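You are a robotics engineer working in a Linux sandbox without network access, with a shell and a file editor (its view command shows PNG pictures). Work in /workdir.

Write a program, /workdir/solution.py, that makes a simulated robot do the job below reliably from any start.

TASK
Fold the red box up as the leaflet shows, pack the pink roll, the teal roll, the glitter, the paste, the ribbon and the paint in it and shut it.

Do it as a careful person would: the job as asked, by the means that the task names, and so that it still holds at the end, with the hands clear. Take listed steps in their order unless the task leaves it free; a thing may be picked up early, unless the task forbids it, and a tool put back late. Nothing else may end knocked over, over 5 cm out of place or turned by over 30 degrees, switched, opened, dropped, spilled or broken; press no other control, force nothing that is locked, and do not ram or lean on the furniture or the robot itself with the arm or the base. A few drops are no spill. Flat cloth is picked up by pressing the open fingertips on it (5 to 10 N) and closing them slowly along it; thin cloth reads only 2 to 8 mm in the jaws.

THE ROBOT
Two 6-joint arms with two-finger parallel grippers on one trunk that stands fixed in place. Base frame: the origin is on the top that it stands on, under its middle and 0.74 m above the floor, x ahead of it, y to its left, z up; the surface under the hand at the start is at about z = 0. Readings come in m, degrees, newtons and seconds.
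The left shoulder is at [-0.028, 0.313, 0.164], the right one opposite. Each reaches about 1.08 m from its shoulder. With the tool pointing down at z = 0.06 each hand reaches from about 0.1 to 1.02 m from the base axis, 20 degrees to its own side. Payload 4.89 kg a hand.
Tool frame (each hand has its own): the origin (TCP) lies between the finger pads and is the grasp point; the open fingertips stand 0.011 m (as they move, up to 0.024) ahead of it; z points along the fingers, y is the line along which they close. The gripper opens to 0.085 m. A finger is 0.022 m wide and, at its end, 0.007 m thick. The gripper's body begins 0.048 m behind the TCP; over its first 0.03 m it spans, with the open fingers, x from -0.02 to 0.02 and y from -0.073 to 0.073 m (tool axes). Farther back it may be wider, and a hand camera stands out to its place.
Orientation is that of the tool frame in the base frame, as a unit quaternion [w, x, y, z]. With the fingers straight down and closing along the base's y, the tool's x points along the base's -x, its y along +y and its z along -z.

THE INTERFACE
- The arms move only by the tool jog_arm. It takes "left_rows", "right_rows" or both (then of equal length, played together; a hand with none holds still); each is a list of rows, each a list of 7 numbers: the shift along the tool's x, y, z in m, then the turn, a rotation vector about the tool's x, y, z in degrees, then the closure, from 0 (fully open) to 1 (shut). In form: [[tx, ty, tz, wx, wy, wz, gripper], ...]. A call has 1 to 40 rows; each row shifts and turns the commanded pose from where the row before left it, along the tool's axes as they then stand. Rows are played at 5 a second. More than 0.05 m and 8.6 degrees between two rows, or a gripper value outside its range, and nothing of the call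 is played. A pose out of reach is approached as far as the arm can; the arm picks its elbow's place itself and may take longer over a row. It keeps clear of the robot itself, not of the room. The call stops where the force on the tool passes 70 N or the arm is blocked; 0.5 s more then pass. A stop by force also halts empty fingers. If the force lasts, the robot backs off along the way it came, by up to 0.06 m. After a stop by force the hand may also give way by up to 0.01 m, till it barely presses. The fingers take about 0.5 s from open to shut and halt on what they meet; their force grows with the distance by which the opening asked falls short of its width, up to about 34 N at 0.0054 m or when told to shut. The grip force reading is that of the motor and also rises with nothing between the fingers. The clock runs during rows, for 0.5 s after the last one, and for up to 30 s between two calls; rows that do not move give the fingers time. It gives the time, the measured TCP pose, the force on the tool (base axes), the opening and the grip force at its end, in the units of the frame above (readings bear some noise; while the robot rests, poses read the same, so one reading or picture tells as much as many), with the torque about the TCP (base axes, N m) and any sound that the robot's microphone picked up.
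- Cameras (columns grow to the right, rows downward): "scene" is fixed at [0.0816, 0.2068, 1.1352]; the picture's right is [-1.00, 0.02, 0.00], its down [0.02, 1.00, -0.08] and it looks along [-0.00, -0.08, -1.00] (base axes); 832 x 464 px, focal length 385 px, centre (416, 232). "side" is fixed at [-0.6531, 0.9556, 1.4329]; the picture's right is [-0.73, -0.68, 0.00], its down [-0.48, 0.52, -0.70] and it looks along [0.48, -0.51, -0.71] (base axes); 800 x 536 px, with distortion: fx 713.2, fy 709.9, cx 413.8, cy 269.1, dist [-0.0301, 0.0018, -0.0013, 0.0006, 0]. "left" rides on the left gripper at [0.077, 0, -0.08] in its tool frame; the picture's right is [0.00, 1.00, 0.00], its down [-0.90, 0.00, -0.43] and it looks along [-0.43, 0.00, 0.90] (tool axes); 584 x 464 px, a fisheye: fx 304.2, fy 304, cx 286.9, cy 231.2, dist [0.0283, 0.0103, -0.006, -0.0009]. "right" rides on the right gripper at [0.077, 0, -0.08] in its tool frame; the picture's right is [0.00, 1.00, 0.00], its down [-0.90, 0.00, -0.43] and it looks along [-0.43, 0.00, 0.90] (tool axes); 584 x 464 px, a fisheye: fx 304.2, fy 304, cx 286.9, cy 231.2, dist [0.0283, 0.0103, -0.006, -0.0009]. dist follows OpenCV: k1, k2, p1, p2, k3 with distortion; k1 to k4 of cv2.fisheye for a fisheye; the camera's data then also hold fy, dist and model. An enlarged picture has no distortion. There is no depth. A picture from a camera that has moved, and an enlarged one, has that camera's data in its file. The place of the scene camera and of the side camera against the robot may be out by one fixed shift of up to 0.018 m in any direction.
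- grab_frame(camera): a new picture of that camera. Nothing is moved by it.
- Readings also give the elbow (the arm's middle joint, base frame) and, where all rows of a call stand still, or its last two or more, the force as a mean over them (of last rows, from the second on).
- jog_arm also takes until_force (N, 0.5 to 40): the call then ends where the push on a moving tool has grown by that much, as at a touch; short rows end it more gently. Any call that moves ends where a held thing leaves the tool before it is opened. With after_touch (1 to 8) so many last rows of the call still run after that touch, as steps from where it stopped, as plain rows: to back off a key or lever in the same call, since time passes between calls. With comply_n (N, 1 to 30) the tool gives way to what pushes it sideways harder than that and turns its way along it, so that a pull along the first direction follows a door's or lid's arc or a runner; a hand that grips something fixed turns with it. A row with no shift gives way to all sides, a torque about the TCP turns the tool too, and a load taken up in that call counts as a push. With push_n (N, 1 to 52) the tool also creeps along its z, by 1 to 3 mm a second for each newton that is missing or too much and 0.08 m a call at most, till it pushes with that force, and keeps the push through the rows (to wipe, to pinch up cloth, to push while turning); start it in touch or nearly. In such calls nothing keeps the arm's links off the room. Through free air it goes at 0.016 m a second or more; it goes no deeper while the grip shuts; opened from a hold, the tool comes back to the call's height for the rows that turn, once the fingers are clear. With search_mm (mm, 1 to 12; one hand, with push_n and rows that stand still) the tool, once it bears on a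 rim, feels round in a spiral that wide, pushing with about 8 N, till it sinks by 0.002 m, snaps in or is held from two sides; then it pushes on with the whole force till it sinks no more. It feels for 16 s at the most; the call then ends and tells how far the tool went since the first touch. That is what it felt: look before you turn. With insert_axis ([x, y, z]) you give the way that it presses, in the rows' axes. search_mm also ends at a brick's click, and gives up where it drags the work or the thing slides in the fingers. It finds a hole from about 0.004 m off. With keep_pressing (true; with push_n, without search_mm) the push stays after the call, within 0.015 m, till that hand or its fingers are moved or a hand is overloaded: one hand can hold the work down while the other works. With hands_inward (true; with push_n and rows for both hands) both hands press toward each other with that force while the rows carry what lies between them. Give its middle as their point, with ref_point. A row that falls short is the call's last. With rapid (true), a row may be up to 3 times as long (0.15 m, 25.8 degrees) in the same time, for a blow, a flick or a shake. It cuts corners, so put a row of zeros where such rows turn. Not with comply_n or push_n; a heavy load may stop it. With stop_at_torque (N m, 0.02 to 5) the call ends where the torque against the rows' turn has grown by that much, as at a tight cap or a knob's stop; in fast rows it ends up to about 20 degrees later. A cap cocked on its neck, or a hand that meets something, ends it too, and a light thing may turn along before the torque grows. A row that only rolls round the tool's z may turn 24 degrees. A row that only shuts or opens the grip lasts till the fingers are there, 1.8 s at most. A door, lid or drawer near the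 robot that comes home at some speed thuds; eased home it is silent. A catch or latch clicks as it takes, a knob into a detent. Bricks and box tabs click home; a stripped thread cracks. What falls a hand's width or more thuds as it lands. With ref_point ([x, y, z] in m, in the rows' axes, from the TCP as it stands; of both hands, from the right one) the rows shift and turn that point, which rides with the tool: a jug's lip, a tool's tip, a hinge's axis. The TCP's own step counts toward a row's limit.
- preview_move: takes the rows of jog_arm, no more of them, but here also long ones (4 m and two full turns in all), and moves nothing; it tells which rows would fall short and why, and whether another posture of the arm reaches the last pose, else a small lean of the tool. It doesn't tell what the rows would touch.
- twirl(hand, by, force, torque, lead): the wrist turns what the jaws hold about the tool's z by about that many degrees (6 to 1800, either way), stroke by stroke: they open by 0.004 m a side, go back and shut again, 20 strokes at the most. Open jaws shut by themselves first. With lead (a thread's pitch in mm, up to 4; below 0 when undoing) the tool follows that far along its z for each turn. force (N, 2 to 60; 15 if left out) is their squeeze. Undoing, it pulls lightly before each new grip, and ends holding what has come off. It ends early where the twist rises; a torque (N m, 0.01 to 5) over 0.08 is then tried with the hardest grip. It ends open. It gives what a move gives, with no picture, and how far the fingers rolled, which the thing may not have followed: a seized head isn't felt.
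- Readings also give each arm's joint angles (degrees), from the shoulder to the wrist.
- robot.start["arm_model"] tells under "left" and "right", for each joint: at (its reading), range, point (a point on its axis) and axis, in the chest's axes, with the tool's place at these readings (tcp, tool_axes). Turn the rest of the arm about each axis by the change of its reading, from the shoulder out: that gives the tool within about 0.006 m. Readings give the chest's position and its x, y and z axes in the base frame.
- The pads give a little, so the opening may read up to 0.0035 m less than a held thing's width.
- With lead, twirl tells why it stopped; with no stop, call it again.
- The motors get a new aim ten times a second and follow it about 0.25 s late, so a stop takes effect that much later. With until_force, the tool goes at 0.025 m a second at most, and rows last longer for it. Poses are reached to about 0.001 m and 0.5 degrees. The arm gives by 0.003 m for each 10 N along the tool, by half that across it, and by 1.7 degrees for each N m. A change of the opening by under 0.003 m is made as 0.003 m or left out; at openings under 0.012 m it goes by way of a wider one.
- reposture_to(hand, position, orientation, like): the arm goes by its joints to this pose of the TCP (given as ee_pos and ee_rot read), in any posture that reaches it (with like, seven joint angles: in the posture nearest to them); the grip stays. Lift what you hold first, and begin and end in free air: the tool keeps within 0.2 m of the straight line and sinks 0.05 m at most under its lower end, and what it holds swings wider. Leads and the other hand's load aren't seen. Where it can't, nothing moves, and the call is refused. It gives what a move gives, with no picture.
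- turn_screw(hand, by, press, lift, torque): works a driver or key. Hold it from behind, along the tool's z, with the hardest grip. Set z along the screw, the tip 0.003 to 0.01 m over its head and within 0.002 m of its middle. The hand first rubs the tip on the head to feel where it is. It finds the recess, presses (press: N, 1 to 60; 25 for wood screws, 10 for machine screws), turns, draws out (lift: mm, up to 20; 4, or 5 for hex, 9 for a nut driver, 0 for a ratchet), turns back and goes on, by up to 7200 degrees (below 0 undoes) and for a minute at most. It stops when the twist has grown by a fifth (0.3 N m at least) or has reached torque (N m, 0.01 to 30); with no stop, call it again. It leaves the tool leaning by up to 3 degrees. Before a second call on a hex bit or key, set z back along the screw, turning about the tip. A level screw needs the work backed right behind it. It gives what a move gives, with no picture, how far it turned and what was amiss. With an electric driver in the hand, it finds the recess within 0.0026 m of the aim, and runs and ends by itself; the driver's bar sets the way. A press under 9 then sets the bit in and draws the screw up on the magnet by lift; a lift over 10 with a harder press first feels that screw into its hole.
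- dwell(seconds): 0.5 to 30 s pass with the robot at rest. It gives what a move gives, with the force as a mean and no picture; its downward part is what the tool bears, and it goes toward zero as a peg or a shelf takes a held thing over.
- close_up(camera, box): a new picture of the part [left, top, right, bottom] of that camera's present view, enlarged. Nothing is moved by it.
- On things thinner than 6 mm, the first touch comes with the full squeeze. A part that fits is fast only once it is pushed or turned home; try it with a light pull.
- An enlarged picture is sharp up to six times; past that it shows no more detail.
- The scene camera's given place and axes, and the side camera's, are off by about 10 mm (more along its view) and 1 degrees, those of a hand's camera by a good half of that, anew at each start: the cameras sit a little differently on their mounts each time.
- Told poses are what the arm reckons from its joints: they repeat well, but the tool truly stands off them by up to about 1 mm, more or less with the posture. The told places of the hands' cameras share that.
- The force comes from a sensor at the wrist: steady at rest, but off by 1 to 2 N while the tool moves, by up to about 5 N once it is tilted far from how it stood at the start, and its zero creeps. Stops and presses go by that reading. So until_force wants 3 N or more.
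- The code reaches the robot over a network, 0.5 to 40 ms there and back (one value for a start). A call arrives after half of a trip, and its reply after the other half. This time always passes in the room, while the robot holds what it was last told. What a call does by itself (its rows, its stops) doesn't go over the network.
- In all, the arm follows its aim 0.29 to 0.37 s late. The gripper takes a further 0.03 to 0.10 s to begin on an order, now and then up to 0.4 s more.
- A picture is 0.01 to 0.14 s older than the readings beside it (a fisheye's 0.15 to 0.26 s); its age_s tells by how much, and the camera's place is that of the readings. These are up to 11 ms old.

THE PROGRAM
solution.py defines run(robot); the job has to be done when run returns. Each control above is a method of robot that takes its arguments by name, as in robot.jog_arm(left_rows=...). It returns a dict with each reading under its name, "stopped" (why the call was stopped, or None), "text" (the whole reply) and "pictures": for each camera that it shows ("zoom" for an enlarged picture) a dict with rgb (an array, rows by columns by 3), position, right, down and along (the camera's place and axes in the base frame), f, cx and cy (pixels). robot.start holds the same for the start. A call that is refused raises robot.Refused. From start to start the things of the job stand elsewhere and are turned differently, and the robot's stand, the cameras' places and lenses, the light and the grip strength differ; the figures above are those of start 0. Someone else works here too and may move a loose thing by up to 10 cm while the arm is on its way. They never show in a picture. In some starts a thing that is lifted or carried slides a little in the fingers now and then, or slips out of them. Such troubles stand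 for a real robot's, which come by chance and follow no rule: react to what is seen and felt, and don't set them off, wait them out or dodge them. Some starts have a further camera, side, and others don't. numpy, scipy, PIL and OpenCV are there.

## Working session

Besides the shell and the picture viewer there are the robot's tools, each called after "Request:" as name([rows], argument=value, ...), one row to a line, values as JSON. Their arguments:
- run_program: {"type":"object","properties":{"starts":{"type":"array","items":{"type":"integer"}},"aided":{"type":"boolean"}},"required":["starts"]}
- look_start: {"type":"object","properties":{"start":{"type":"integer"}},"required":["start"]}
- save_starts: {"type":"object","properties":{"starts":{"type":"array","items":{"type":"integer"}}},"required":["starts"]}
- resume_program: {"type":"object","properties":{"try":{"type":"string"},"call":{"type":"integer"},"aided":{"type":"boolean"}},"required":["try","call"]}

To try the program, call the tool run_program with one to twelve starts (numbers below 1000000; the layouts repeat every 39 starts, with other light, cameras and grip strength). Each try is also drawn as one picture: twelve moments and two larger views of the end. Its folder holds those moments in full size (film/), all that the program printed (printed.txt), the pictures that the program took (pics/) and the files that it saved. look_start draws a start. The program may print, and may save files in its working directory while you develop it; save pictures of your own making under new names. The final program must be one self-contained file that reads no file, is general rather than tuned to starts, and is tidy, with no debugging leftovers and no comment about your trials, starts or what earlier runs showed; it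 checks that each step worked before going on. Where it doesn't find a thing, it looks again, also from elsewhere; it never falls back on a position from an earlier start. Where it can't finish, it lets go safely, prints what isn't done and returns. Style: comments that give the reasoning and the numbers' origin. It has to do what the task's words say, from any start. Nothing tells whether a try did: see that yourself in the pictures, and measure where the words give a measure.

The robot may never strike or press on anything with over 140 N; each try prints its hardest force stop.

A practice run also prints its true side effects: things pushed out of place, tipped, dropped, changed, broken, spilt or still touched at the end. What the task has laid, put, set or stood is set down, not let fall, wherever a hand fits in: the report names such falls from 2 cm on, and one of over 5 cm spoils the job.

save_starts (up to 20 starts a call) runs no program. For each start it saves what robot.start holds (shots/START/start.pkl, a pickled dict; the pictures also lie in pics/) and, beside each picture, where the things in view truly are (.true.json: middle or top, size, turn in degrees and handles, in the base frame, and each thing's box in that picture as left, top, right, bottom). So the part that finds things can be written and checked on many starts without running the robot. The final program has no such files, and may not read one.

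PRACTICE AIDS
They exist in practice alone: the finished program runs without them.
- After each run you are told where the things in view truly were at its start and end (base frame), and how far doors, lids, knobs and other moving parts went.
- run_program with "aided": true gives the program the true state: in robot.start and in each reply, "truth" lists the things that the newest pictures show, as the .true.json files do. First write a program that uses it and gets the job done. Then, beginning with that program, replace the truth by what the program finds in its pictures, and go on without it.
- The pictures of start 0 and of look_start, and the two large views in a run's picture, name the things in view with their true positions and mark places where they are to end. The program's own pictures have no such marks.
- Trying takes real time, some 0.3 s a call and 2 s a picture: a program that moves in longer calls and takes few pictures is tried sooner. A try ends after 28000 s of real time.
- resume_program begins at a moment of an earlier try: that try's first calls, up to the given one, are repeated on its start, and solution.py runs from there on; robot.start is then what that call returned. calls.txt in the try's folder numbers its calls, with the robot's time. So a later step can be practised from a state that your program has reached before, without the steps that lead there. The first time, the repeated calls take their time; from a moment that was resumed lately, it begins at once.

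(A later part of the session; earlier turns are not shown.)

```bash
cd /workdir; cat p3_tray.py
```

```text
# ---------------------------------------------------------------- poses by the box
OTHER = dict(zip(HANDS, HANDS[::-1]))
SIGN = {'left': 1, 'right': -1}
# Where the blank is worked on: here both arms get at all of it, between the post and the leaflet.
BENCH = dict(x=274, y=51, yaw=-9)
WIDE = (20, 14, 8, 4, 2.5, 2)      # mm, round by round, for a fit that starts far off
HOVER = 105       # fingertip height that clears the raised walls
LOCKED = {'front wall': 90, 'wall top': 81, 'inner wall': 99, 'left side': 89, 'right side': 89,
          'left front ear': 90, 'right front ear': 90}
EAR_ANGLES = (*range(92, 70, -4), *range(48, -20, -12))
FRONT_ANGLES = {'front wall': range(0, 96, 4), 'wall top': range(0, 90, 6)}
SETTLE = 4        # seconds for a crease to take its set; it then keeps 0.58 of the angle it was held at


def on_panel(shape, panel, point, axes, gap=0, corner=(0, 0)):
    """Pose that brings the fingertips (or that corner of them, in tool x and y) to a point of a panel."""
    rot, shift = (part[NAMES.index(panel)] for part in frames(shape))
    return Pose(rot @ (point - axes @ vec(*corner, tip_ahead(gap))) + shift, rot @ axes, gap)


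def by_box(shape, point, axes, gap=0, corner=(0, 0)):
    """The same for a point (u, v, height above the table)."""
    return on_panel(shape, 'floor', point - HALF * Z, axes, gap, corner)


def sweep(shape, count, **goal):
    """Shapes in equal steps toward the goal; spaces in the names of creases are written as _."""
    goal = {name.replace('_', ' '): value for name, value in goal.items()}
    return [{**shape, **{n: shape.get(n, 0) + (v - shape.get(n, 0)) * i / count for n, v in goal.items()}}
            for i in range(1, count + 1)]


def search(view, shape, reach, swing):
    """The place and yaw near the given ones at which red lies within the card's outline and not outside it."""
    frame = frames({**shape, 'x': 0, 'y': 0, 'yaw': 0})
    points = np.vstack([place(frame, EDGE_OF[::3], (EDGE_AT + side * EDGE_OUT)[::3]) for side in (-8, 8)])
    weight = np.where(np.isfinite(first_hit(frame, 300 * Z, points, -1, 0)), 1, -1)
    # Dark things (the post, the fingers) may hide the card, so they count neither way.
    red = np.where(view.red > 0.35 * view.light, 1, -1.0 * (view.light > 150)).astype(np.float32)
    best = vec(shape['x'], shape['y'], shape['yaw'])
    for step, twist, count in ((16, 6, max(reach // 16, swing // 6)), (5, 2, 4)):
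        cover = cv2.GaussianBlur(red, (0, 0), step / 3)
        span = np.arange(-count, count + 1)
        shifts = np.array([(x, y, 0) for x in span * step for y in span * step]) + vec(*best[:2], 0)
        yaws = best[2] + span * twist
        score = [view.sample(cover, view.project(shifts[:, None] + points @ turn(Z, a).T)) @ weight for a in yaws]
        i, j = np.unravel_index(np.argmax(score), np.shape(score))
        best = vec(*shifts[j, :2], yaws[i])
    return {**shape, **dict(zip(('x', 'y', 'yaw'), best))}


# ---------------------------------------------------------------- the tray
class Tray:
    """Finds the blank and folds its lower part, steps 2 to 6 of the leaflet."""

    def __init__(self, robot):
        self.robot, self.arms = robot, Arms(robot)
        self.cameras = {hand: Camera(robot.start['pictures'][hand]) for hand in HANDS}
        self.shape = dict(x=200, y=50, yaw=0)      # only the middle of the first search
        self.calibrated = self.locked = False

    def angle(self, crease):
        return self.shape.get(crease, 0)

    def finger(self, point, axes, gap=0, corner=(0, 0)):
        return by_box(self.shape, vec(*point), axes, gap, corner)

    def stands_at(self, spot):
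        off = vec(*[self.shape[k] - spot[k] for k in spot])
        return np.hypot(*off[:2]) < 11 and abs(off[2]) < 5

    def holding(self):
        """Whether the left hand is shut on the double front wall, which is 9.3 mm thick."""
        return self.arms.aim['left'].gap == 0 and 5 < self.arms.measured('left').gap < 16

    def view(self, hand):
        return View(self.robot.grab_frame(camera=hand)['pictures'][hand], self.cameras[hand])

    def track(self, views, unknown=(), calibrate=(), reaches=(7, 3.5, 2)):
        """Fit the shape to these views; unknown maps creases to the angles to try. Tells if it fits."""
        shape, free = self.shape, [n for n in NAMES if not (self.locked and n in LOCKED)]
        for creases in unknown:
            if not (self.locked and creases in LOCKED):
                shape = scan(views, shape, creases, unknown[creases])
        unknown = ', '.join(unknown).split(', ')
        # Ears show only against red and the wall top is too narrow, so their angles are not refined.
        spread = {n: 10 if n in unknown else 2 for n in free
                  if (shape.get(n) or n in unknown) and not n.endswith(('ear', 'top'))}
        mounts = [camera.mount for camera in calibrate]
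        shape, agree = fit(views, shape, {'x': 8, 'y': 8, 'yaw': 2, **spread}, calibrate, reaches)
        # Shadows and cut edges make up to 4 % of the points clash, a shift by some centimetres 10 % or more.
        good = sum(agree.values()) >= 30 and np.concatenate([v.clashes(shape, 10) for v in views]).mean() < 0.08
        if good:
            self.shape = shape
        else:
            for camera, mount in zip(calibrate, mounts):
                camera.mount = mount
        return good

    def look(self, hands=HANDS, unknown=(), **how):
        if not self.track([self.view(hand) for hand in hands], unknown, **how):
            raise Trouble('the box is not as it should be')

    def gauge(self, hand, crease, angles):
        """While the box is held down, only the crease that was worked on needs a look."""
        views = [self.view(hand)]
        self.shape = fit(views, scan(views, self.shape, crease, angles), {crease: 10})[0]

    def survey(self, unknown=(), calibrate=()):
        """Look for the box from high above, if need be from further places. Gives the view."""
        for at, camera in ((vec(270, 20, 240), 250), (vec(230, -60, 270), 200), (vec(250, 110, 290), 100)):
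            self.arms.travel(left=[Pose(at, pointing(camera), 85)], right=[Pose(vec(450, -260, 240), pointing(-40))])
            view, known = self.view('left'), self.shape
            for self.shape in (search(view, known, 150, 50), known):      # the search is misled if a crease has given
                if self.track([view], unknown, calibrate, WIDE):
                    return view
        raise Trouble('the box is not to be seen')

    def withdraw(self):
        """Stand the box level if it is held tipped, and let go of everything."""
        aim, self.shape['pitch'] = self.arms.aim['left'], 0
        if not self.holding() or aim.axes[2, 2] < -cos(4):
            return self.draw_back(*HANDS)
        self.draw_back('right')
        self.arms.go('left', Pose(aim.at + tip_ahead(9) * (aim.axes[:, 2] + Z), pointing(azimuth(aim.axes[:, 0])), 0, 3))
        self.draw_back('left')

    def draw_back(self, *hands):
        """Open whatever is pinched, then draw the hands back along their fingers and up."""
        def way(hand, back, upright):
            aim, gap = self.arms.aim[hand], self.arms.measured(hand).gap
            aim = aim.opened(min(85, max(aim.gap, gap + 14)) if gap > 1.5 else 0)
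            out = aim.backed(back).slowly(12)
            up = out.moved(Z * max(0, 140 - out.at[2])).slowly(30)
            if upright and aim.axes[2, 2] < -cos(35):
                up = up._replace(axes=pointing(azimuth(aim.axes[:, 0])))
            return [aim] * 3 + [out, up] * bool(aim.at[2] < 230)

        options = [{hand: way(hand, back, hand in upright) for hand in hands} for back in (45, 25, 0) for upright in ('', *HANDS, HANDS)]
        self.arms.move(**max(options, key=lambda option: min(self.arms.plan(option)[1], 0)))

    def ensure(self, done, step, unknown=(), tries=4):
        """Repeat a step till it is seen to be done; after trouble, let go and find the box anew."""
        lost = False
        for _ in range(tries):
            try:
                if lost:
                    self.withdraw()
                    self.survey(unknown)
                lost = False
                if not done():
                    step()
                if done():
                    return
            except Trouble as trouble:
                print('trying again:', trouble)
                lost = True
        raise Trouble(f'it did not work in {tries} tries')

    def drag_tips(self, shape, z):
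        return {'left': by_box(shape, vec(25, -50, z), pointing(120)),
                'right': by_box(shape, vec(225, -50, z + 1), pointing(-60, 10, -45))}

    def calibrate(self):
        """Views of the still flat card from different sides show how the cameras sit on their mounts."""
        views = [self.survey((), [self.cameras['left']])]
        self.arms.travel(**{hand: [pose] for hand, pose in self.drag_tips(self.shape, HOVER).items()})
        self.calibrated = self.track(views + [self.view(hand) for hand in HANDS], (), list(self.cameras.values()), WIDE)

    def to_bench(self):
        """Two fingertips pressed on floor and lid slide and turn the blank to the bench."""
        for _ in range(3):
            if self.stands_at(BENCH):
                return
            self.arms.travel(**{hand: [pose] for hand, pose in self.drag_tips(self.shape, HOVER).items()})
            self.look()
            # The card creeps under the fingers: it follows some 93 % of their way and 80 % of their turn.
            goal = {k: self.shape[k] + (BENCH[k] - self.shape[k]) / share for k, share in zip(BENCH, (0.92, 0.94, 0.8))}
            start = self.drag_tips(self.shape, 3)
            self.press(start, 13)
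            sunk = {hand: self.arms.aim[hand].at - start[hand].at for hand in HANDS}
            way = max(np.linalg.norm(pose.at - start[hand].at) for hand, pose in self.drag_tips(goal, 3).items())
            path = [self.drag_tips(shape, 3) for shape in sweep(self.shape, int(way / 6) + 1, **goal)]
            self.arms.move(1, **{hand: [step[hand].moved(sunk[hand]) for step in path] for hand in HANDS})
            self.let_up(*HANDS)
            self.shape.update(BENCH)
            self.look(reaches=WIDE)

    def press(self, touching, force, **others):
        """Press these hands down from the poses in which they just touch; the arm gives 1 mm for 3 N."""
        idle = {hand: self.arms.force(hand) for hand in touching}
        self.arms.move(2, **others, **{hand: [pose.moved(5 * Z).slowly(25), pose.moved(-Z * force / 3.3).slowly(4)]
                                       for hand, pose in touching.items()})
        for hand in touching:
            for _ in range(3):
                missing = force - (self.arms.force(hand) - idle[hand])[2]
                if abs(missing) < force / 4:
                    break
                self.arms.go(hand, self.arms.aim[hand].moved(-Z * np.clip(missing / 3, -4, 3)), rest=2)
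            else:
                raise Trouble('the card is not under the finger')

    def rise(self, hand):
        aim = self.arms.aim[hand]
        return [aim.moved(12 * Z).slowly(6), aim.moved(Z * max(12, HOVER + 25 - aim.at[2]))]

    def let_up(self, *hands):
        self.arms.move(2, **{hand: self.rise(hand) for hand in hands})

    def begin(self, hand, start, holder, force=20, push=None):
        """Bring one hand over its start and hold the floor down with the other, after a last look.

        start and holder give the poses for the shape as it then is; push is the way the card will be pushed."""
        arms, other = self.arms, OTHER[hand]
        self.to_bench()
        arms.travel(**{hand: [start().moved(HOVER * Z)], other: [holder().moved(HOVER * Z)]})
        self.look()
        idle = arms.force(other)
        self.press({other: holder()}, force, **{hand: [start().slowly(25)]})
        if push is not None:
            # A pressing arm also shoves sideways (it gives 1 mm for 5 N there); turn that against the push.
            astray = arms.force(other) - idle - 6 * turn(Z, self.shape['yaw']) @ push
            arms.go(other, arms.aim[other].moved(astray * (X + Y) / 5))

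    def holder(self, u, v, camera, lean, toward):
        """The holding hand leans away from the other one, and so touches with a corner."""
        return lambda: self.finger((u, v, 3 + 9 * sin(lean)), pointing(camera, lean, toward))

    def peg(self, crease, out, camera_in=False):
        """Poses of the shut fingers, narrow side first, with their leading corner r out from a crease and z up."""
        axes = pointing(azimuth(out) + 180 * camera_in, 1.5, azimuth(-out))
        return lambda r, z: self.finger(crease + r * out + z * Z, axes, corner=(11 if camera_in else -11, 0))

    def swing_up(self, hand, peg, depth, push, angle):
        """Stand the peg on the table, push it against a flat panel's cut edge and let friction carry that up.

        The crease wants 3.5 N at the edge and the pads' friction is 0.6; the push has a reserve for
        the 1 mm (5 N) by which the arm may stray from the arc."""
        arms, clear = self.arms, depth + 4
        idle, outward = arms.force(hand), unit(peg(1, 0).at - peg(0, 0).at)
        for z in (-1, -2.5, -4):
            # The table is hard: met at more than 5 mm a second, it stops the arm.
            arms.go(hand, peg(clear, z + 3.5).slowly(2.5), peg(clear, z).slowly(0.9), rest=2)
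            if (weight := (arms.force(hand) - idle)[2]) > 1.5:
                break
        z += (weight - 1) / 3.5      # barely on the table: under more than 6 N the tip would judder as it slides
        r = depth - 1.5
        arms.go(hand, peg(clear, z), peg(r, z).slowly(1.5), rest=2)
        while (missing := push - (arms.force(hand) - idle) @ outward) > 1.5 and r > depth - 7:
            r -= np.clip(missing / 4.5, 0.5, 2)
            arms.go(hand, peg(r, z), rest=2)
        arms.go(hand, *[peg(r - depth * (1 - cos(a)) + 0.7 * sin(a), z + (depth - 2) * sin(a))
                        for a in (3, *range(7, angle + 1, 6))])

    def carry_up(self, hand, peg, r, z, give, angle):
        """The same for an edge that is already z above the table; the radius gives that much under the load."""
        below, radius, first = min(z - 3, 15), np.hypot(r, z), azimuth((r, z))
        arc = [(radius - np.interp(a - first, (0, 15), (1.5, give)), a) for a in np.arange(first, angle, 4)]
        self.arms.go(hand, peg(r + 5, z - below).slowly(25), peg(r, z - below).slowly(3),
                     *[peg(c * cos(a), c * sin(a) - below) for c, a in arc])

    def fold_side(self, hand):
        """Step 2. It has to end nearly upright, or its ears would stand far above the wall top. From 135
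        degrees on they bear on the card, and much past 144 they would be bent backward."""
        s, name = SIGN[hand], hand + ' side'
        peg = self.peg(vec(-55 if s > 0 else 52, FLOOR_V * s, 0), s * Y, s > 0)
        # The holder stands nearly in line with the push, or the blank would turn about it.
        holder = self.holder(-35, -55, -40, 20, -60) if s > 0 else self.holder(45, 40, 140, 16, 145)
        self.begin(hand, lambda: peg(WALL + 4, 5), holder, 32, -s * Y)

        def face(a):
            return peg(38 * cos(a) + HALF * sin(a), HALF + 38 * sin(a) - HALF * cos(a)).slowly(6)

        if self.angle(name) < 9:
            self.swing_up(hand, peg, WALL, 15, 55)
        else:
            self.carry_up(hand, peg, WALL * cos(self.angle(name)), WALL * sin(self.angle(name)), 2.5, 62)
        self.arms.go(hand, peg(15, 37).slowly(5), *map(face, np.linspace(90, 144, 9)))
        self.arms.wait(SETTLE)
        self.arms.go(hand, *[face(a).slowly(12) for a in np.linspace(144, 80, 5)[1:]], peg(25, 42).slowly(15))
        self.let_up(*HANDS)
        self.look(unknown={name: range(0, 100, 5), f'{hand} front ear': range(0, -45, -10), f'{hand} back ear': range(0, -45, -10)})

    def fold_ear(self, side, end):
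        """Step 3. The left hand sweeps the front ears in, the right hand the back ones."""
        s, a = SIGN[side], -1 if end == 'front' else 1
        hand = 'left' if a < 0 else 'right'
        lean, toward = (12, 0) if a < 0 else (6 * (s > 0), -90)      # off the post, or off the leaflet

        def behind(angle, gap=0):
            """The finger behind the ear, 36 mm from its crease and 20 up; it is 22 by 26 thick there."""
            wall = turn(X, -s * (90 - self.angle(side + ' side')))
            axes = pointing(-90 * a, np.interp(angle, (0, 80), (lean, 0)), toward)
            along, out = wall @ vec(a * cos(angle), -s * sin(angle), 0), wall @ vec(a * sin(angle), s * cos(angle), 0)
            thick = 11 * abs(out @ axes[:, 0]) + 13 * abs(out @ axes[:, 1]) + max(0, 30 * out @ axes[:, 2])
            crease = vec(EAR_U * a, FLOOR_V * s, HALF) + 20 * wall @ Z
            return self.finger(crease + 36 * along + (thick + HALF + gap) * out, axes)

        def beside(u, v):
            return self.finger((u, (v + 23 * sin(lean)) * s, 28), pointing(-90, lean, toward)).slowly(15)

        name = f'{side} {end} ear'
        holder = self.holder(55, -15 * s, 0, 22, 0) if a < 0 else self.holder(-28, -25 * s, 150, 20, 160)
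        self.begin(hand, lambda: behind(-10, 7), holder)
        self.arms.go(hand, *map(behind, range(-2, 150, 10)))
        self.arms.wait(SETTLE - 1)
        self.arms.go(hand, *map(behind, np.linspace(125, 60, 4)))
        if end == 'back':
            # The sweeps drag the side back by some 8 degrees, where friction in its crease keeps it.
            self.arms.go(hand, beside(108, 118), beside(55, 118), beside(55, 97).slowly(6), rest=1)
            self.arms.go(hand, beside(55, 112).slowly(6))
            self.shape[side + ' side'] += 6
        self.let_up(*HANDS)
        self.look(unknown={name: EAR_ANGLES})

    def front_edge(self):
        """How far out from the front crease and how high the inner wall's cut edge lies."""
        frame = frames({**self.shape, 'x': 0, 'y': 0, 'yaw': 0})
        u, _, z = place(frame, [NAMES.index('inner wall')], vec(-FLOOR_U - FRONT_REACH, 0, -HALF)[None])[0]
        return -u - FLOOR_U, z

    def raise_front(self):
        """Step 4. Lifted by its far edge, the whole front would kink and slip off the peg. So the
        inner wall is first given a slight set, till the peg can stand well below that edge."""
        peg, inner = self.peg(vec(-FLOOR_U, 30, 0), -X, True), FRONT_REACH - WALL
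        self.begin('left', lambda: peg(FRONT_REACH + 4, 5), self.holder(35, 25, 0, 22, 0), 30, X)
        for _ in range(3):
            if self.front_edge()[1] > 8:
                break
            self.swing_up('left', lambda r, z: peg(WALL + r, z), inner, 13, 43)
            self.arms.wait(SETTLE - 1)
            self.arms.go('left', peg(FRONT_REACH + 4, 34).slowly(6), peg(FRONT_REACH + 4, 60), rest=2)
            self.gauge('left', 'wall top', range(0, 40, 3))
            self.arms.go('left', peg(FRONT_REACH + 4, 8).slowly(25), rest=2)
        self.carry_up('left', peg, *self.front_edge(), 5, 64)
        self.arms.go('left', peg(20, 76).slowly(6), peg(-8, 76).slowly(6))
        self.arms.wait(SETTLE - 2)
        self.arms.go('left', peg(65, 72).slowly(15), peg(70, 120), rest=2)
        self.gauge('left', 'front wall', range(0, 80, 3))

    def roll_front(self):
        """Steps 5 and 6. Shut fingers lay the inner wall over the ears (an open finger would curl up
        under that load); then one pushes it down inside while the other keeps the front wall up."""
        def inner(u, z, gap=0, lean=0):
            """The pad of the inner finger at u and z."""
            return self.finger((u, 12, z), pointing(90, lean, 180), gap, (0, gap / 2))

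        def path(*keys):
            """Short steps through these keys, so that the fingers keep time with the arm."""
            return [inner(*key) for a, b in zip(keys, keys[1:])
                    for key in np.linspace(a, b, int(np.abs(np.subtract(a, b)).max() / 4.5) + 2)[1:]]

        arms = self.arms
        if self.angle('front wall') < 35:
            self.raise_front()
        else:
            self.begin('left', lambda: inner(-150, 72), self.holder(35, 25, 0, 22, 0), 25)
        # An inner wall that is well bent already would pass under the high way.
        bent, idle = self.angle('inner wall') > 45, arms.force('left')
        way = [(-105, 60), (-58, 62)] if bent else [(-105, 80), (-78, 90), (-65, 88), (-53, 82), (-44, 72)]
        self.shape['inner wall'] = 60
        arms.go('left', inner(-150, 120), inner(-150, 72).slowly(25), inner(*way[0]).slowly(10),
                *path(*way, (-39, 60), (-38, 54)))
        if (arms.force('left') - idle)[2] < 5 and self.angle('front wall') < 80:      # it takes some 20 N there
            self.shape['inner wall'] = 10 if bent else 60
            raise Trouble('the inner wall is not under the finger')
        # Pressed straight down, the ears would jam; rocking the wall lets them slide and draw the sides up.
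        arms.go('left', *path((-38, 54), (-50, 55), (-38, 51), (-50, 53), (-58, 62)), rest=1)
        arms.go('left', *path((-58, 62, 0, 0), (-58, 62, 46, 5), (-58, 61, 50, 25), (-40, 50, 38, 25),
                              (-45, 35, 31, 13), (-47, 24, 28, 0)), rest=1)
        # The hand rises as it shuts, so that the tabs can ride over the floor to their slots.
        arms.heard = ''
        arms.go('left', *[inner(gap - 73.5, z, gap) for gap, z in ((22, 23), (17, 24.5), (13, 25.5)) for _ in range(2)],
                inner(-63.7, 25.5, 9.3).opened(0), rest=3)
        if not self.holding():
            raise Trouble('the front wall is not in the fingers')
        # The other hand presses on the wall top. The tabs go home once the squeeze is eased to some 6 N,
        # which still keeps them over their slots.
        top = self.finger((-67, -66, 57), pointing(-90, 20, -90), corner=(11, 0))
        arms.go('right', *self.rise('right'), top.moved(vec(30, -20, 45)), top.moved(20 * Z))
        self.press({'right': top}, 36, left=[inner(-63.7, 21, 9.3).opened(0).slowly(2)])
        arms.go('left', arms.aim['left'].opened(6.5), rest=2)
        if 'click' not in arms.heard:
            arms.go('right', arms.aim['right'].moved(-4 * Z).slowly(2), rest=2)
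        arms.go('left', *[inner(-56, 24, 25)] * 2, inner(-56, 70, 25).slowly(20))
        self.let_up(*HANDS)
        # Only the tabs keep the front wall upright; without them it springs back to about 52 degrees.
        self.shape.update(LOCKED if 'click' in arms.heard else {'front wall': 52, 'wall top': 22})
        self.look(unknown={'front wall': range(90, 30, -6)} if 'click' in arms.heard else FRONT_ANGLES)
        self.locked = 'click' in arms.heard and self.angle('front wall') > 80
        if self.locked:
            self.shape.update(LOCKED)
```

```bash
cd /workdir; cat p4_lid.py
```

```text
# ---------------------------------------------------------------- the lid
# Where the box is put for each part of the lid, so that the right hand's swing clears walls and shelf.
ALONG, ACROSS = dict(x=262, y=62, yaw=-8), dict(x=262, y=80, yaw=-84)
SHUT = {'back wall': 88, 'lid': 92, 'flap': 85, 'left back ear': 90, 'right back ear': 90}
# A lid at rest either has its flap in the box or has sprung far back.
LID_ANGLES = {'flap, lid, back wall': [(85, lid, 88) for lid in range(92, 70, -4)]
                                      + [(56, lid, wall) for lid in range(4, 60, 6) for wall in range(24, 64, 5)]}
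ASIDE = pointing(-90, 28, -90)      # the right hand on the lid leans away from the left one
KEEPS = 0.586      # share of the angle that a crease keeps after it was held there


def pinch(shape, crease):
    """The right hand's pose on a wing or the flap. It comes in aslant to the crease, so that it stays
    clear of the lid when the part is bent far over."""
    if crease == 'flap':
        at, along, slant = vec(280, -40, 0), Y, 42
    else:
        at, along, slant = vec(223, 110 * PANELS[crease][2][1], 0), X, 45
    z = -cos(slant) * along - sin(slant) * vec(*PANELS[crease][2], 0)
    return on_panel(shape, crease, at, np.c_[np.cross(Z, z), Z, z], 3).opened(0)


class Box(Tray):
    """Steps 7 to 9. The left hand holds the box by its front wall, the right one folds."""

    def handle(self):
        return self.finger((-68.3, 0, 18), pointing(90), 9)

    def take(self):
        if self.holding():
            return
        self.arms.travel(left=[self.handle().opened(30).moved(90 * Z)], right=self.right_aside())
        self.look(['left'])
        grip = self.handle().opened(30)
        self.arms.go('left', grip.moved(45 * Z), grip.slowly(15), grip.opened(0), rest=3)
        if not self.holding():
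            raise Trouble('the front wall is not in the fingers')

    def let_go(self):
        if self.holding():
            loose = self.arms.aim['left'].opened(24)
            self.arms.go('left', loose, loose, loose, loose.moved(45 * Z).slowly(15), loose.moved(100 * Z))

    def right_aside(self):
        aim = self.arms.aim['right']
        return [aim.moved(Z * max(0, 150 - aim.at[2])), Pose(vec(450, -260, 150), pointing(-40), 30)]

    def steer(self, count, pinched=None, **goal):
        """Lead the held box to the goal in so many rows; the right hand goes along with what it pinches."""
        shapes, grip = sweep(self.shape, count, **goal), self.arms.aim['left']
        was, there = (part[0] for part in frames(self.shape))
        floors = [(rots[0] @ was.T, shifts[0]) for rots, shifts in map(frames, shapes)]
        ways = {'left': [Pose(rot @ (grip.at - there) + shift, rot @ grip.axes) for rot, shift in floors]}
        if pinched:
            ways['right'] = [pinch(shape, pinched) for shape in shapes]
        self.arms.move(**ways)
        self.shape = shapes[-1]

    def carry(self, spot, pitch=0):
        self.take()
        if pitch or not self.stands_at(spot):
            way = max(np.hypot(self.shape['x'] - spot['x'], self.shape['y'] - spot['y']) / 12,
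                      abs(self.shape['yaw'] - spot['yaw']) / 6, pitch / 5)
            self.steer(int(way) + 1, **spot, pitch=pitch)

    def fold_pinched(self, crease, peak):
        """Step 8 for one part. A lid that still lies flat is tipped up with the box, so that
        a finger gets under it, and its back wall is raised first (step 7)."""
        arms, flat = self.arms, self.angle('back wall') < 20
        self.bring(spot := ALONG if crease == 'right wing' else ACROSS)
        self.carry(spot, 26 - self.angle('back wall') if flat else 0)

        def before():
            return pinch(self.shape, crease).opened(40 if flat else 30).backed(50)

        if flat:      # it droops under its own weight
            self.shape['back wall'] = self.angle('back wall') - 4
        arms.travel(right=[before().moved(20 * Z), before()])
        if not flat:
            self.look(unknown={'back wall': self.angle('back wall') + np.arange(-12, 13, 3)})
        arms.go('right', before(), before().backed(-50).slowly(15), pinch(self.shape, crease), rest=3)
        if not 1.5 < arms.measured('right').gap < 5:
            raise Trouble(f'the {crease} is not in the fingers')
        if flat:
            self.steer(6, crease, pitch=0, back_wall=26)
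            self.steer(10, crease, back_wall=90)
            arms.wait(SETTLE - 1)
            self.steer(5, crease, back_wall=55)
        self.steer(20, crease, back_wall=40 if crease == 'flap' else 48, **{crease: peak})
        arms.wait(SETTLE)
        self.steer(9, crease, back_wall=45, **{crease: peak * KEEPS})
        loose = arms.aim['right'].opened(16)
        arms.go('right', loose, loose, loose, loose.backed(42).slowly(15), rest=2)
        self.shape['lid'] = 5 * (crease == 'flap')      # the flap's moment gives this crease a slight set too
        self.look(unknown={'back wall': range(0, 64, 3), crease: np.arange(peak * KEEPS, -10, -6)})
        # Seen edge on, a part may seem steeper than a crease can keep it.
        self.shape[crease] = min(self.angle(crease), peak * KEEPS)

    def bring(self, spot):
        if not self.stands_at(spot):
            self.arms.travel(right=self.right_aside())
            self.carry(spot)

    def astride(self, wall, lid, flap, off=0):
        """The right hand, half open, astride the flap's crease: one fingertip on the flap and, from when the
        lid has come over far enough, the other on the lid. So neither needs friction to do its part."""
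        gap, lean = 32, np.clip(145 - wall - lid, -16, 25)      # the wrist has no room to lean more
        down = gap * sin(min(35, 180 - lean - wall - lid)) - HALF
        tilt = wall + lid + flap + lean
        off += 7 * max(0, sin(tilt))      # at first it is the outer edge of the 7 mm tip that touches
        shape = {**self.shape, 'back wall': wall, 'lid': lid, 'flap': flap}
        return on_panel(shape, 'flap', vec(PANELS['flap'][1][0] + down, -32, -HALF - off),
                        turn(Y, tilt) @ ASIDE, gap, (11, gap / 2))

    def shut(self):
        """Step 9. The right hand leads the back wall up and the lid over, and bends the flap in past the
        front wall. There is no latch: the flap's spring against that wall is what keeps the lid shut."""
        arms = self.arms

        def now():
            return [self.angle(crease) for crease in ('back wall', 'lid', 'flap')]

        def holder():
            return self.finger((-68, 48, 55), pointing(172, 12, 140), corner=(-9, 0))

        def on_lid(z, gap=0):
            return self.finger((-42, -32, z), turn(Y, 6) @ ASIDE, gap, (11, 0))

        def start():
            return self.astride(*now(), 12) if self.lid_angle() < 150 else on_lid(110)

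        if self.lid_angle() < 150:
            self.bring(ALONG)
        self.let_go()
        arms.travel(left=[holder().moved(50 * Z)], right=[*self.right_aside(), start().backed(40)])
        self.look(unknown=LID_ANGLES)
        self.press({'left': holder()}, 28, right=[start().slowly(15)])
        if self.lid_angle() < 150:
            # The flap's edge passes the wall top with the lid at 160 degrees, and 10 mm inside it when bent to 106.
            keys = [(78, 27, 59), (86, 45, 72), (85, 60, 92), (85, 69, 106), (85, 76, 106), (86, 83, 96)]
            keys = [now(), *[key for key in keys if sum(key[:2]) > self.lid_angle() + 10]]
            for a, b in zip(keys, keys[1:]):
                arms.go('right', *[self.astride(*key) for key in np.linspace(a, b, int(np.abs(np.subtract(a, b)).max() / 3.5) + 2)], rest=1)
                truth(self, ['right'])
            arms.go('right', on_lid(77, 32).slowly(4), *[on_lid(77)] * 3)
            truth(self, ['right'])
        # The lid bottoms some 4 mm below the rim, where flap and wings stand on the floor.
        arms.go('right', on_lid(75).slowly(8), on_lid(50.5).slowly(3))
        truth(self, HANDS)
        arms.wait(SETTLE)
        self.let_up(*HANDS)
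        self.shape.update(SHUT)
        arms.travel(left=[self.finger((-30, 30, 220), pointing(172), 85)], right=[self.finger((40, -130, 150), pointing(-60, 28, -60))])
        self.look(unknown=LID_ANGLES)

    def lid_angle(self):
        return self.angle('back wall') + self.angle('lid')
```

```bash
cd /workdir; cat p5_goods.py p6_run.py; cat build.py devlog.py t0.py lg.sh
```

```text
# ---------------------------------------------------------------- the goods
class Good(NamedTuple):
    hue: tuple        # of its own colour, in degrees; none for white
    ring: tuple       # radii on its top between which that colour lies
    bare: tuple       # and between which it doesn't
    rim: float        # radius of the sharpest circle on its top; 0 for the oblong paint
    width: float      # across the fingers
    slot: tuple       # u and v of its place in the box, and the azimuth from there to the box's middle
    leans: tuple      # of the hand toward that middle, at which the wrist clears the leaflet


# Sizes in mm, measured in the pictures. The slots leave 6 mm between goods and fingers, and stay clear
# of flap and wings. The fingers are 28 mm thick at the walls' height, so they close along the nearest wall.
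GOODS = {'pink roll': Good((308, 345), (9, 18), (30, 36), 21, 42, (4, 57, -90), (0, 11, 21)),
         'teal roll': Good((148, 188), (9, 18), (30, 36), 21, 42, (4, -57, 90), (0, 11, 21)),
         'glitter': Good((215, 236), (17, 19), (0, 12), 15.5, 39, (-34, 28, 0), (0, 11)),
         'paste': Good((), (15, 18), (0, 7), 19.5, 39, (-34, -28, 0), (0, 11)),
         'ribbon': Good((37, 65), (8, 15), (30, 36), 20, 40, (44, 31, 180), (0, 11, 21)),
         'paint': Good((255, 300), (9, 17), (30, 36), 0, 46, (46, -27, 180), (11, 21))}
TALL = 18.5                        # all of them are about this high
BOARD, FLOOR = 8, 2 * HALF         # heights of the cork board and of the box's floor


class Spot(NamedTuple):
    at: np.ndarray        # middle of the underside
    yaw: float            # of the paint's long side


def on_circle(radius, count=24):
    angles = np.arange(count) * 360 / count
    return radius * np.c_[cos(angles), sin(angles), np.zeros(count)]


def colours(view, points):
    uv = view.project(points).astype(np.float32)
    return cv2.remap(view.rgb, uv, None, cv2.INTER_LINEAR) * view.inside(uv)[..., None]


def likeness(rgb, good):
    """For each pixel of a top view at 1 mm a pixel: how much it looks like the middle of this good, 0 to 1."""
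    hue, tint, light = np.moveaxis(cv2.cvtColor(rgb, cv2.COLOR_RGB2HSV), -1, 0)
    radius = np.hypot(*np.mgrid[-36:37, -36:37])

    def mean(image, inner, outer):
        ring = ((radius >= inner) & (radius <= outer)).astype(np.float32)
        return cv2.filter2D(image.astype(np.float32), -1, ring / ring.sum())

    if good.hue:
        own = (hue > good.hue[0]) & (hue < good.hue[1]) & (tint > (0.22 if good.rim else 0.1)) & (light > 30)
        return mean(cv2.dilate(np.uint8(own), None), *good.ring) - 2 * mean(own, *good.bare)
    # The table is pale too, but the paste is lighter than what lies round it, on every side, and bears dark print,
    # unless glare washes that out.
    level = cv2.GaussianBlur(np.log(light + 10), (0, 0), 1.5)
    steps = [np.roll(level, np.int32(15 * way[:2]), (0, 1)) - np.roll(level, np.int32(24 * way[:2]), (0, 1)) for way in on_circle(1, 16)]
    printed = (mean(level, *good.ring) - mean(level, *good.bare) > 0.05) | (mean(light, *good.bare) > 190)
    return (np.clip(np.array(steps) / 0.15, -1, 1).mean(0) * mean((tint < 0.2) & (light > 60), *good.ring)) ** 3 * printed


def top_edge(good, yaw):
    """Points along the sharp outline of a good's top, and the way out at each."""
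    if good.rim:
        return on_circle(good.rim), on_circle(1)
    out = np.repeat(on_circle(1, 4), 6, 0)
    points = (out + np.cross(Z, out) * np.tile(np.linspace(-0.8, 0.8, 6), 4)[:, None]) * vec(23, 17, 0)
    return points @ turn(Z, yaw).T, out @ turn(Z, yaw).T


def find(view, good, near, reach):
    """Where this view shows the good within reach of a place, or None."""
    span = slice(-reach - 36, reach + 37)
    grid = np.stack(np.mgrid[span, span, :1], -1)[:, :, 0] + vec(*near[:2], BOARD + TALL)
    within = np.s_[36:-36, 36:-36]
    score = (likeness(colours(view, grid), good) * (grid[..., 0] > -30))[within]      # the table ends at x = -50
    if score.max() < 0.6:      # goods in full view score 0.85 and more, other things under 0.45
        return None
    top, eye = grid[within].reshape(-1, 3)[score.argmax()], view.eye()
    # What it stands on gives its height: cork is orange, card red, the table grey.
    hue, tint, _ = cv2.cvtColor(colours(view, (top - TALL * Z + on_circle(32))[None]), cv2.COLOR_RGB2HSV)[0].T
    cork, card = ((tint > 0.3) & (abs((hue - h + 180) % 360 - 180) < 11) for h in (27, 2))
    foot = BOARD if cork.mean() > 0.3 else FLOOR if card.mean() > 0.3 else 0
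    top, yaw = eye + (top - eye) * (eye[2] - foot - TALL) / (eye[2] - top[2]), 0
    for step, yaws in ((1.5, np.arange(0, 180, 6)), (0.5, np.arange(-4, 5))):
        middles = top + step * np.stack(np.mgrid[-4:5, -4:5, :1], -1).reshape(-1, 1, 3)
        yaws = [0] if good.rim else yaw + yaws
        sharpness = []
        for points, out in (top_edge(good, a) for a in yaws):
            inner, outer = (colours(view, middles + points + side * out) for side in (-1.5, 1.5))
            sharpness.append(np.sqrt(abs(inner - outer).sum(2) / (inner + outer + 10).sum(2)).sum(1))
        i, j = np.unravel_index(np.argmax(sharpness), np.shape(sharpness))
        top, yaw = middles[j, 0], yaws[i]
    return Spot(top - TALL * Z, yaw)


def around(good, spot, camera, lean, play=20):
    """The fingers round a good, 3 mm above what it stands on. They lean only about their closing line."""
    axes = pointing(camera, lean, camera)
    pad = spot.at + Z * (3 + 11 * abs(sin(lean)) + 5)      # the place on the pads 5 mm from their tips
    return Pose(pad - axes[:, 2] * (tip_ahead(good.width) - 5), axes, good.width + play)


# The right arm waits turned far to the left, or its shoulder would overhang the goods.
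WAITING = Pose(vec(474, -15, 320), pointing(-130, 25, 142))
ABOVE = 75 * Z      # from a grip up to where the good clears the walls


class Job(Box):
    """The left hand packs the goods."""

    def __init__(self, robot):
        super().__init__(robot)
        self.spots = {}

    def on_floor(self, u, v):
        return vec(self.shape['x'], self.shape['y'], FLOOR) + turn(Z, self.shape['yaw']) @ vec(u, v, 0)

    def slot(self, name):
        return Spot(self.on_floor(*GOODS[name].slot[:2]), 0)

    def packed(self, name):
        return name in self.spots and np.linalg.norm((self.spots[name].at - self.slot(name).at)[:2]) < 9

    def clear(self):
        """The way up for the left hand, if it is still among the things."""
        aim = self.arms.aim['left']
        return [aim.moved(Z * (85 - aim.at[2])).slowly(23)] if aim.at[2] < 75 else []

    def spy(self, pose, names, near, reach):
        self.arms.travel(left=[*self.clear(), pose], right=[WAITING])
        view = self.view('left')
        for name in names:
            if spot := find(view, GOODS[name], near, reach):
                self.spots[name] = spot

    def seek(self, name):
        """Look over the table for all goods whose places are not known, from further places if this one is missing."""
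        for at, camera in ((vec(180, -40, 265), 182), (vec(125, -65, 270), 42), (vec(210, 70, 260), 0)):
            if name not in self.spots:
                self.spy(Pose(at, pointing(camera), 85), GOODS.keys() - self.spots.keys(), vec(190, -60), 280)
        if name not in self.spots:
            raise Trouble(f'the {name} is not to be seen')

    def inspect(self, name):
        """Look into the box with the camera right above it, for this good and for those packed before."""
        axes = pointing(azimuth(self.arms.aim['left'].axes[:, 0]))
        names = [name, *filter(self.packed, GOODS)]
        self.spots = {n: spot for n, spot in self.spots.items() if n not in names}
        self.spy(Pose(self.on_floor(0, 0) + 130 * Z - 50 * axes[:, 0], axes, 70), names, self.on_floor(0, 0), 100)

    def grip_for(self, name):
        """The camera's azimuth, the lean and the fingers' play with the most room for picking this good up.

        In the box the hand may lean only toward the middle, which settles the camera's azimuth there."""
        good, spot = GOODS[name], self.spots[name]
        card = place(frames(self.shape), EDGE_OF, EDGE_AT)
        card = np.vstack([card] + [card[EDGE_OF == 0] + z * Z for z in (17, 34)])      # edges, and the walls' faces
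        things = np.vstack([np.c_[card, 0 * card[:, 0]]] + [[*(s.at + 12 * Z), 24] for n, s in self.spots.items() if n != name])
        options = []
        for camera in np.arange(-45, 290, 15) if good.rim else (spot.yaw + vec(90, 270) + 50) % 360 - 50:
            for lean, way in [(sign * lean, way) for lean in good.leans for sign, way in ((1, 0), (-1, 180))]:
                pose = around(good, spot, camera, lean)
                reach = min(30, *(clearance({'left': p, 'right': WAITING}) for p in (pose, pose.moved(ABOVE))))
                laid = (self.shape['yaw'] + good.slot[2] + way + 50) % 360 - 50
                for play in (20, 9):
                    fingers = np.array([[*pose.at + pose.axes @ vec(0, side * ((good.width + play) / 2 + out), ahead), 11]
                                        for side in (1, -1) for out, ahead in ((-2, 10), (8, -10), (20, -30))])
                    worth = min(reach, 4 * between(fingers, things)) + play - abs(lean) / 4 - abs(laid - camera) / 30
                    options.append((worth, camera, lean, play, laid))
        return max(options)[1:]

    def gripping(self, name):
        return self.arms.aim['left'].gap == 0 and abs(self.arms.measured('left').gap - GOODS[name].width + 1) < 5

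    def set_down(self, name, grip):
        loose = grip.opened(GOODS[name].width + 7)
        self.arms.go('left', grip.moved(ABOVE).slowly(25), grip.moved(28 * Z).slowly(21), grip.moved(4 * Z).slowly(8),
                     grip.moved(-Z).slowly(2.5), grip, loose, loose, loose, loose.moved(30 * Z).slowly(15), loose.moved(ABOVE))

    def pack(self, name):
        arms, good = self.arms, GOODS[name]
        self.bring(ALONG)
        self.let_go()
        self.seek(name)
        if self.packed(name):
            return
        camera, lean, play, laid = self.grip_for(name)
        planned = self.spots.pop(name)
        over = around(good, planned, camera, lean, play).moved(ABOVE)
        for pose in (over, over.moved(30 * Z - 45 * over.axes[:, 0])):      # glare is gone from a second place
            if name not in self.spots:
                self.spy(pose, [name], planned.at, 120)
        spot = self.spots.get(name)
        # A good that was moved meanwhile needs a new plan.
        if not spot or np.linalg.norm(spot.at - planned.at) > 15 or abs(twist := (spot.yaw - planned.yaw + 90) % 180 - 90) > 10:
            return
        del self.spots[name]
        grip = around(good, spot, camera + twist, lean, play)
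        arms.go('left', grip.moved(ABOVE), grip.moved(30 * Z).slowly(30), grip.moved(6 * Z).slowly(12), grip.slowly(3), grip.opened(0), rest=2)
        if not self.gripping(name):
            return arms.go('left', grip, grip, grip.moved(ABOVE).slowly(23))
        try:
            arms.go('left', grip.opened(0).moved(ABOVE).slowly(23),
                    around(good, self.slot(name), laid, lean).opened(0).moved(ABOVE).slowly(25), rest=2)
            self.look()
            if not self.stands_at(ALONG) or not self.gripping(name):
                raise Trouble(f'the box has moved or the {name} is lost')
            self.set_down(name, around(good, self.slot(name), laid, lean).opened(0))
        except Trouble:
            if self.gripping(name):      # back to where it came from, so that the hand is free
                arms.go('left', *self.clear())
                self.set_down(name, grip.opened(0))
            raise
        self.inspect(name)


# ---------------------------------------------------------------- the job
def steps(job):
    """What is to be done, in the order of the leaflet and the task: its name, and the arguments of ensure."""
    def fold(crease, least, step, angles):
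        return f'folding the {crease}', lambda: job.angle(crease) >= least, step, angles

    yield 'finding the box', lambda: job.calibrated, job.calibrate
    for side in HANDS:
        yield fold(side + ' side', 65, lambda: job.fold_side(side), {side + ' side': range(0, 95, 4)})
    for side, end in (('left', 'front'), ('right', 'front'), ('right', 'back'), ('left', 'back')):
        yield fold(f'{side} {end} ear', 60, lambda: job.fold_ear(side, end), {f'{side} {end} ear': EAR_ANGLES})
    yield 'locking the front wall', lambda: job.locked, job.roll_front, FRONT_ANGLES
    # The wings have to stay square to the lid; the flap has to flare, so that it will bear on the front wall.
    for crease, peak, least in (('right wing', 150, 70), ('left wing', 150, 70), ('flap', 100, 42)):
        yield fold(crease, least, lambda: job.fold_pinched(crease, peak), {'back wall': range(0, 64, 3), crease: np.arange(0, peak * KEEPS, 6)})
    # The second round finds nothing to do unless the last look into the box has missed a good.
    for name in 2 * [*GOODS]:
        yield f'packing the {name}', lambda: job.packed(name), lambda: job.pack(name), (), 8
    yield 'shutting the lid', lambda: job.lid_angle() > 175, job.shut, LID_ANGLES


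def run(robot):
    job = Job(robot)
    todo = steps(job)
    for name, *step in todo:
        try:
            job.ensure(*step)
        except (Trouble, robot.Refused) as trouble:
            print(f'Not done: {name} ({trouble}), nor', ', '.join(dict.fromkeys(rest[0] for rest in todo)) or 'anything after it')
            try:
                job.withdraw()
            except (Trouble, robot.Refused) as trouble:
                print('The hands could not be drawn back:', trouble)
            return
    print('The box is folded, packed and shut.')
"""build.py [tail]: join the parts (and a development tail) into solution.py"""
import sys,glob
def source(): return ''.join(open(f).read() for f in sorted(glob.glob('/workdir/p[0-9]_*.py')))
if __name__=='__main__':
    s=source()
    if len(sys.argv)>1: s+='\n\n'+open('/workdir/devlog.py').read()+'\n'+open(sys.argv[1]).read()
    open('/workdir/solution.py','w').write(s)
# ---- development only
import sys as _sys, pickle as _pickle, builtins as _b, os as _os
_SHORT={'left side':'Ls','right side':'Rs','right back ear':'Rb','left back ear':'Lb','right front ear':'Rf','left front ear':'Lf','front wall':'F','wall top':'T','inner wall':'I','back wall':'B','lid':'Lid','flap':'Fl','right wing':'Rw','left wing':'Lw'}
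_LOG=open('log.txt','w'); _TRUTH={}; _CALLS=[0]
def log(*a): _b.print(*a,file=_LOG,flush=True)
def _fm(v): return '('+' '.join('%.1f'%x for x in v)+')'
def _where():
    f=_sys._getframe(2)
    while f.f_code.co_name in('go','move','wait','look','_move','note','<listcomp>','begin','track','let_up','travel','steer','spy','set_down'): f=f.f_back
    return '%s:%d'%(f.f_code.co_name,f.f_lineno)
_note0=Arms.note
def _note(self,reply):
    self.reply=reply; _CALLS[0]+=1; s=_JOB[0].shape; R=turn(Z,s['yaw']); out=[]
    for h in HANDS:
        m=self.measured(h); f=self.force(h); tip=m.at+m.axes[:,2]*tip_ahead(m.gap)
        out.append('%s%s F%s w%.1f'%(h[0],_fm((tip-vec(s['x'],s['y'],0))@R),_fm(f@R),m.gap))
    ex=[l for l in reply['text'].split('head pan')[-1].split('\n')[1:] if 'stops so far' not in l and 'joints allow' not in l and not l.startswith(('left_','right_','chest','time')) and not l.startswith('stopped in') and l.strip()]
    log('#%d %.0fs'%(_CALLS[0],reply['time']),_where(),' | '.join(out),' / '.join(ex)[:120],('STOP '+reply['stopped'][:100]) if reply['stopped'] else '')
    _note0(self,reply)
Arms.note=_note
def _view(self,hand):
    r=self.robot.grab_frame(camera=hand); _CALLS[0]+=1; _RAW[0]=r.get('truth') or []
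    for t in r.get('truth') or []: _TRUTH[t['name'].replace('red box ','').replace('lid wing','wing').replace('lid flap','flap')+('%d'%(len([k for k in _TRUTH if k.startswith('roll')])) if t['name']=='roll' else '')]=t
    if _sys._getframe(1).f_code.co_name not in('gauge','look','<listcomp>','survey','calibrate','seek','spy'): log('  #%d SEE'%_CALLS[0],hand,' '.join('%s=%.0f'%(k,_TRUTH[n]['now']) for n,k in _SHORT.items() if n in _TRUTH)); _TRUTH.clear()
    return View(r['pictures'][hand],self.cameras[hand])
Tray.view=_view
_fit0=fit; _AGREE=[0,0]
def fit(*a,**k):
    r=_fit0(*a,**k); _AGREE[:]=sum(r[1].values()),r[0]; return r
_track0=Tray.track
def _track(self,views,unknown=(),*a,**k):
    ok=_track0(self,views,unknown,*a,**k); s=self.shape; b=_TRUTH.get('red box')
    log('  #%d LOOK'%_CALLS[0],_where(),'ok' if ok else 'BAD',_AGREE[0],'%.2f'%np.concatenate([v.clashes(_AGREE[1],10) for v in views]).mean(),'%.1f %.1f %.1f'%(s['x'],s['y'],s['yaw']),'[%.0f %.0f %.0f]'%(b['centre'][0]*1000,b['centre'][1]*1000,b['yaw']+90) if b else '',
        ' '.join('%s=%.0f%s'%(k,s.get(n,0),'[%.0f]'%_TRUTH[n]['now'] if n in _TRUTH else '') for n,k in _SHORT.items() if n in ', '.join(unknown).split(', ') or s.get(n) or abs(_TRUTH.get(n,{}).get('now',0))>2))
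    _TRUTH.clear(); _pickle.dump((s,{h:(c.gain,c.mount) for h,c in self.cameras.items()},self.arms.aim and {h:tuple(p) for h,p in self.arms.aim.items()}),open('state_%d.pkl'%_CALLS[0],'wb'))
    return ok
Tray.track=_track
_gauge0=Tray.gauge
def _gauge(self,hand,crease,angles):
    _gauge0(self,hand,crease,angles); s=self.shape
    log('  #%d LOOK'%_CALLS[0],_where(),'gauge',' '.join('%s=%.0f%s'%(k,s.get(n,0),'[%.0f]'%_TRUTH[n]['now'] if n in _TRUTH else '') for n,k in _SHORT.items() if s.get(n) or abs(_TRUTH.get(n,{}).get('now',0))>2))
    _TRUTH.clear(); _pickle.dump((s,{h:(c.gain,c.mount) for h,c in self.cameras.items()},{h:tuple(p) for h,p in self.arms.aim.items()}),open('state_%d.pkl'%_CALLS[0],'wb'))
Tray.gauge=_gauge
_JOB=[None]; _init0=Tray.__init__
def _init(self,robot): _JOB[0]=self; _init0(self,robot)
Tray.__init__=_init
def resumed(cls,robot,start,calls,state=None,shape=None):
    """a job in the middle of an earlier try"""
    _CALLS[0]=calls; r=robot.start
    if 'left_ee_pos' not in r or 'left_grip_width' not in r: r=robot.dwell(seconds=0.5); _CALLS[0]+=1
    class P:
        def __getattr__(s,k): return getattr(robot,k)
    p=P(); p.start=dict(r,pictures=_pickle.load(open('/workdir/shots/%d/start.pkl'%(start%39),'rb'))['pictures']); j=cls(p)
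    for h in HANDS:
        if j.arms.aim[h].gap<11: j.arms.aim[h]=j.arms.aim[h].opened(0)
    if state:
        j.shape,c,aim=_pickle.load(open('/workdir/runs/'+state,'rb'))
        for h in HANDS: j.cameras[h].gain,j.cameras[h].mount=c[h]
    else:
        for h,m in _pickle.load(open('/workdir/mount1.pkl','rb')).items(): j.cameras[h].mount=m
    if shape: j.shape={**j.shape,**shape}
    return j
def truth(j,cams=('left',)):
    for c in cams:
        r=j.robot.grab_frame(camera=c); _CALLS[0]+=1
        for t in r.get('truth') or []: _TRUTH[t['name'].replace('red box ','').replace('lid wing','wing').replace('lid flap','flap')]=t
    b=_TRUTH.get('red box')
    log('     #%d TRUE'%_CALLS[0],'[%.0f %.0f %.0f]'%(b['centre'][0]*1000,b['centre'][1]*1000,b['yaw']+90) if b else '',' '.join('%s=%.0f'%(k,_TRUTH[n]['now']) for n,k in _SHORT.items() if n in _TRUTH and abs(_TRUTH[n]['now'])>1)); _TRUTH.clear()
def at_state(cls,robot,run,call,keep=()):
    j=resumed(cls,robot,int(run.split('start')[1]),call,'%s/state_%d.pkl'%(run,call))
    for h in keep: j.arms.aim[h]=Pose(*_pickle.load(open('/workdir/runs/%s/state_%d.pkl'%(run,call),'rb'))[2][h])
    return j

if 'find' in globals():
    _find0=find; _RAW=[[]]; _like0=likeness; _SC=[0]
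    def likeness(*a): _SC[0]=_like0(*a); return _SC[0]
    def find(view,good,near,reach):
        s=_find0(view,good,near,reach); n=next(n for n in GOODS if GOODS[n]==good)
        T=[vec(*t['centre'])*1000 for t in _RAW[0] if t['name']==n.split()[-1]]
        log('   FIND',n,'%.2f'%_SC[0][36:-36,36:-36].max(),s and _fm([*s.at,s.yaw]),'true',[_fm(t) for t in T]); return s

_print0=_b.print
def print(*a): log('PRINT',*a); _print0(*a)
#!/bin/sh
sed 's/ \(Rb\|Lb\|Lf\|Rf\|Ls\|Rs\)=[0-9]*\(\[[-0-9]*\]\)\?//g' | cut -c1-${1:-180}
```

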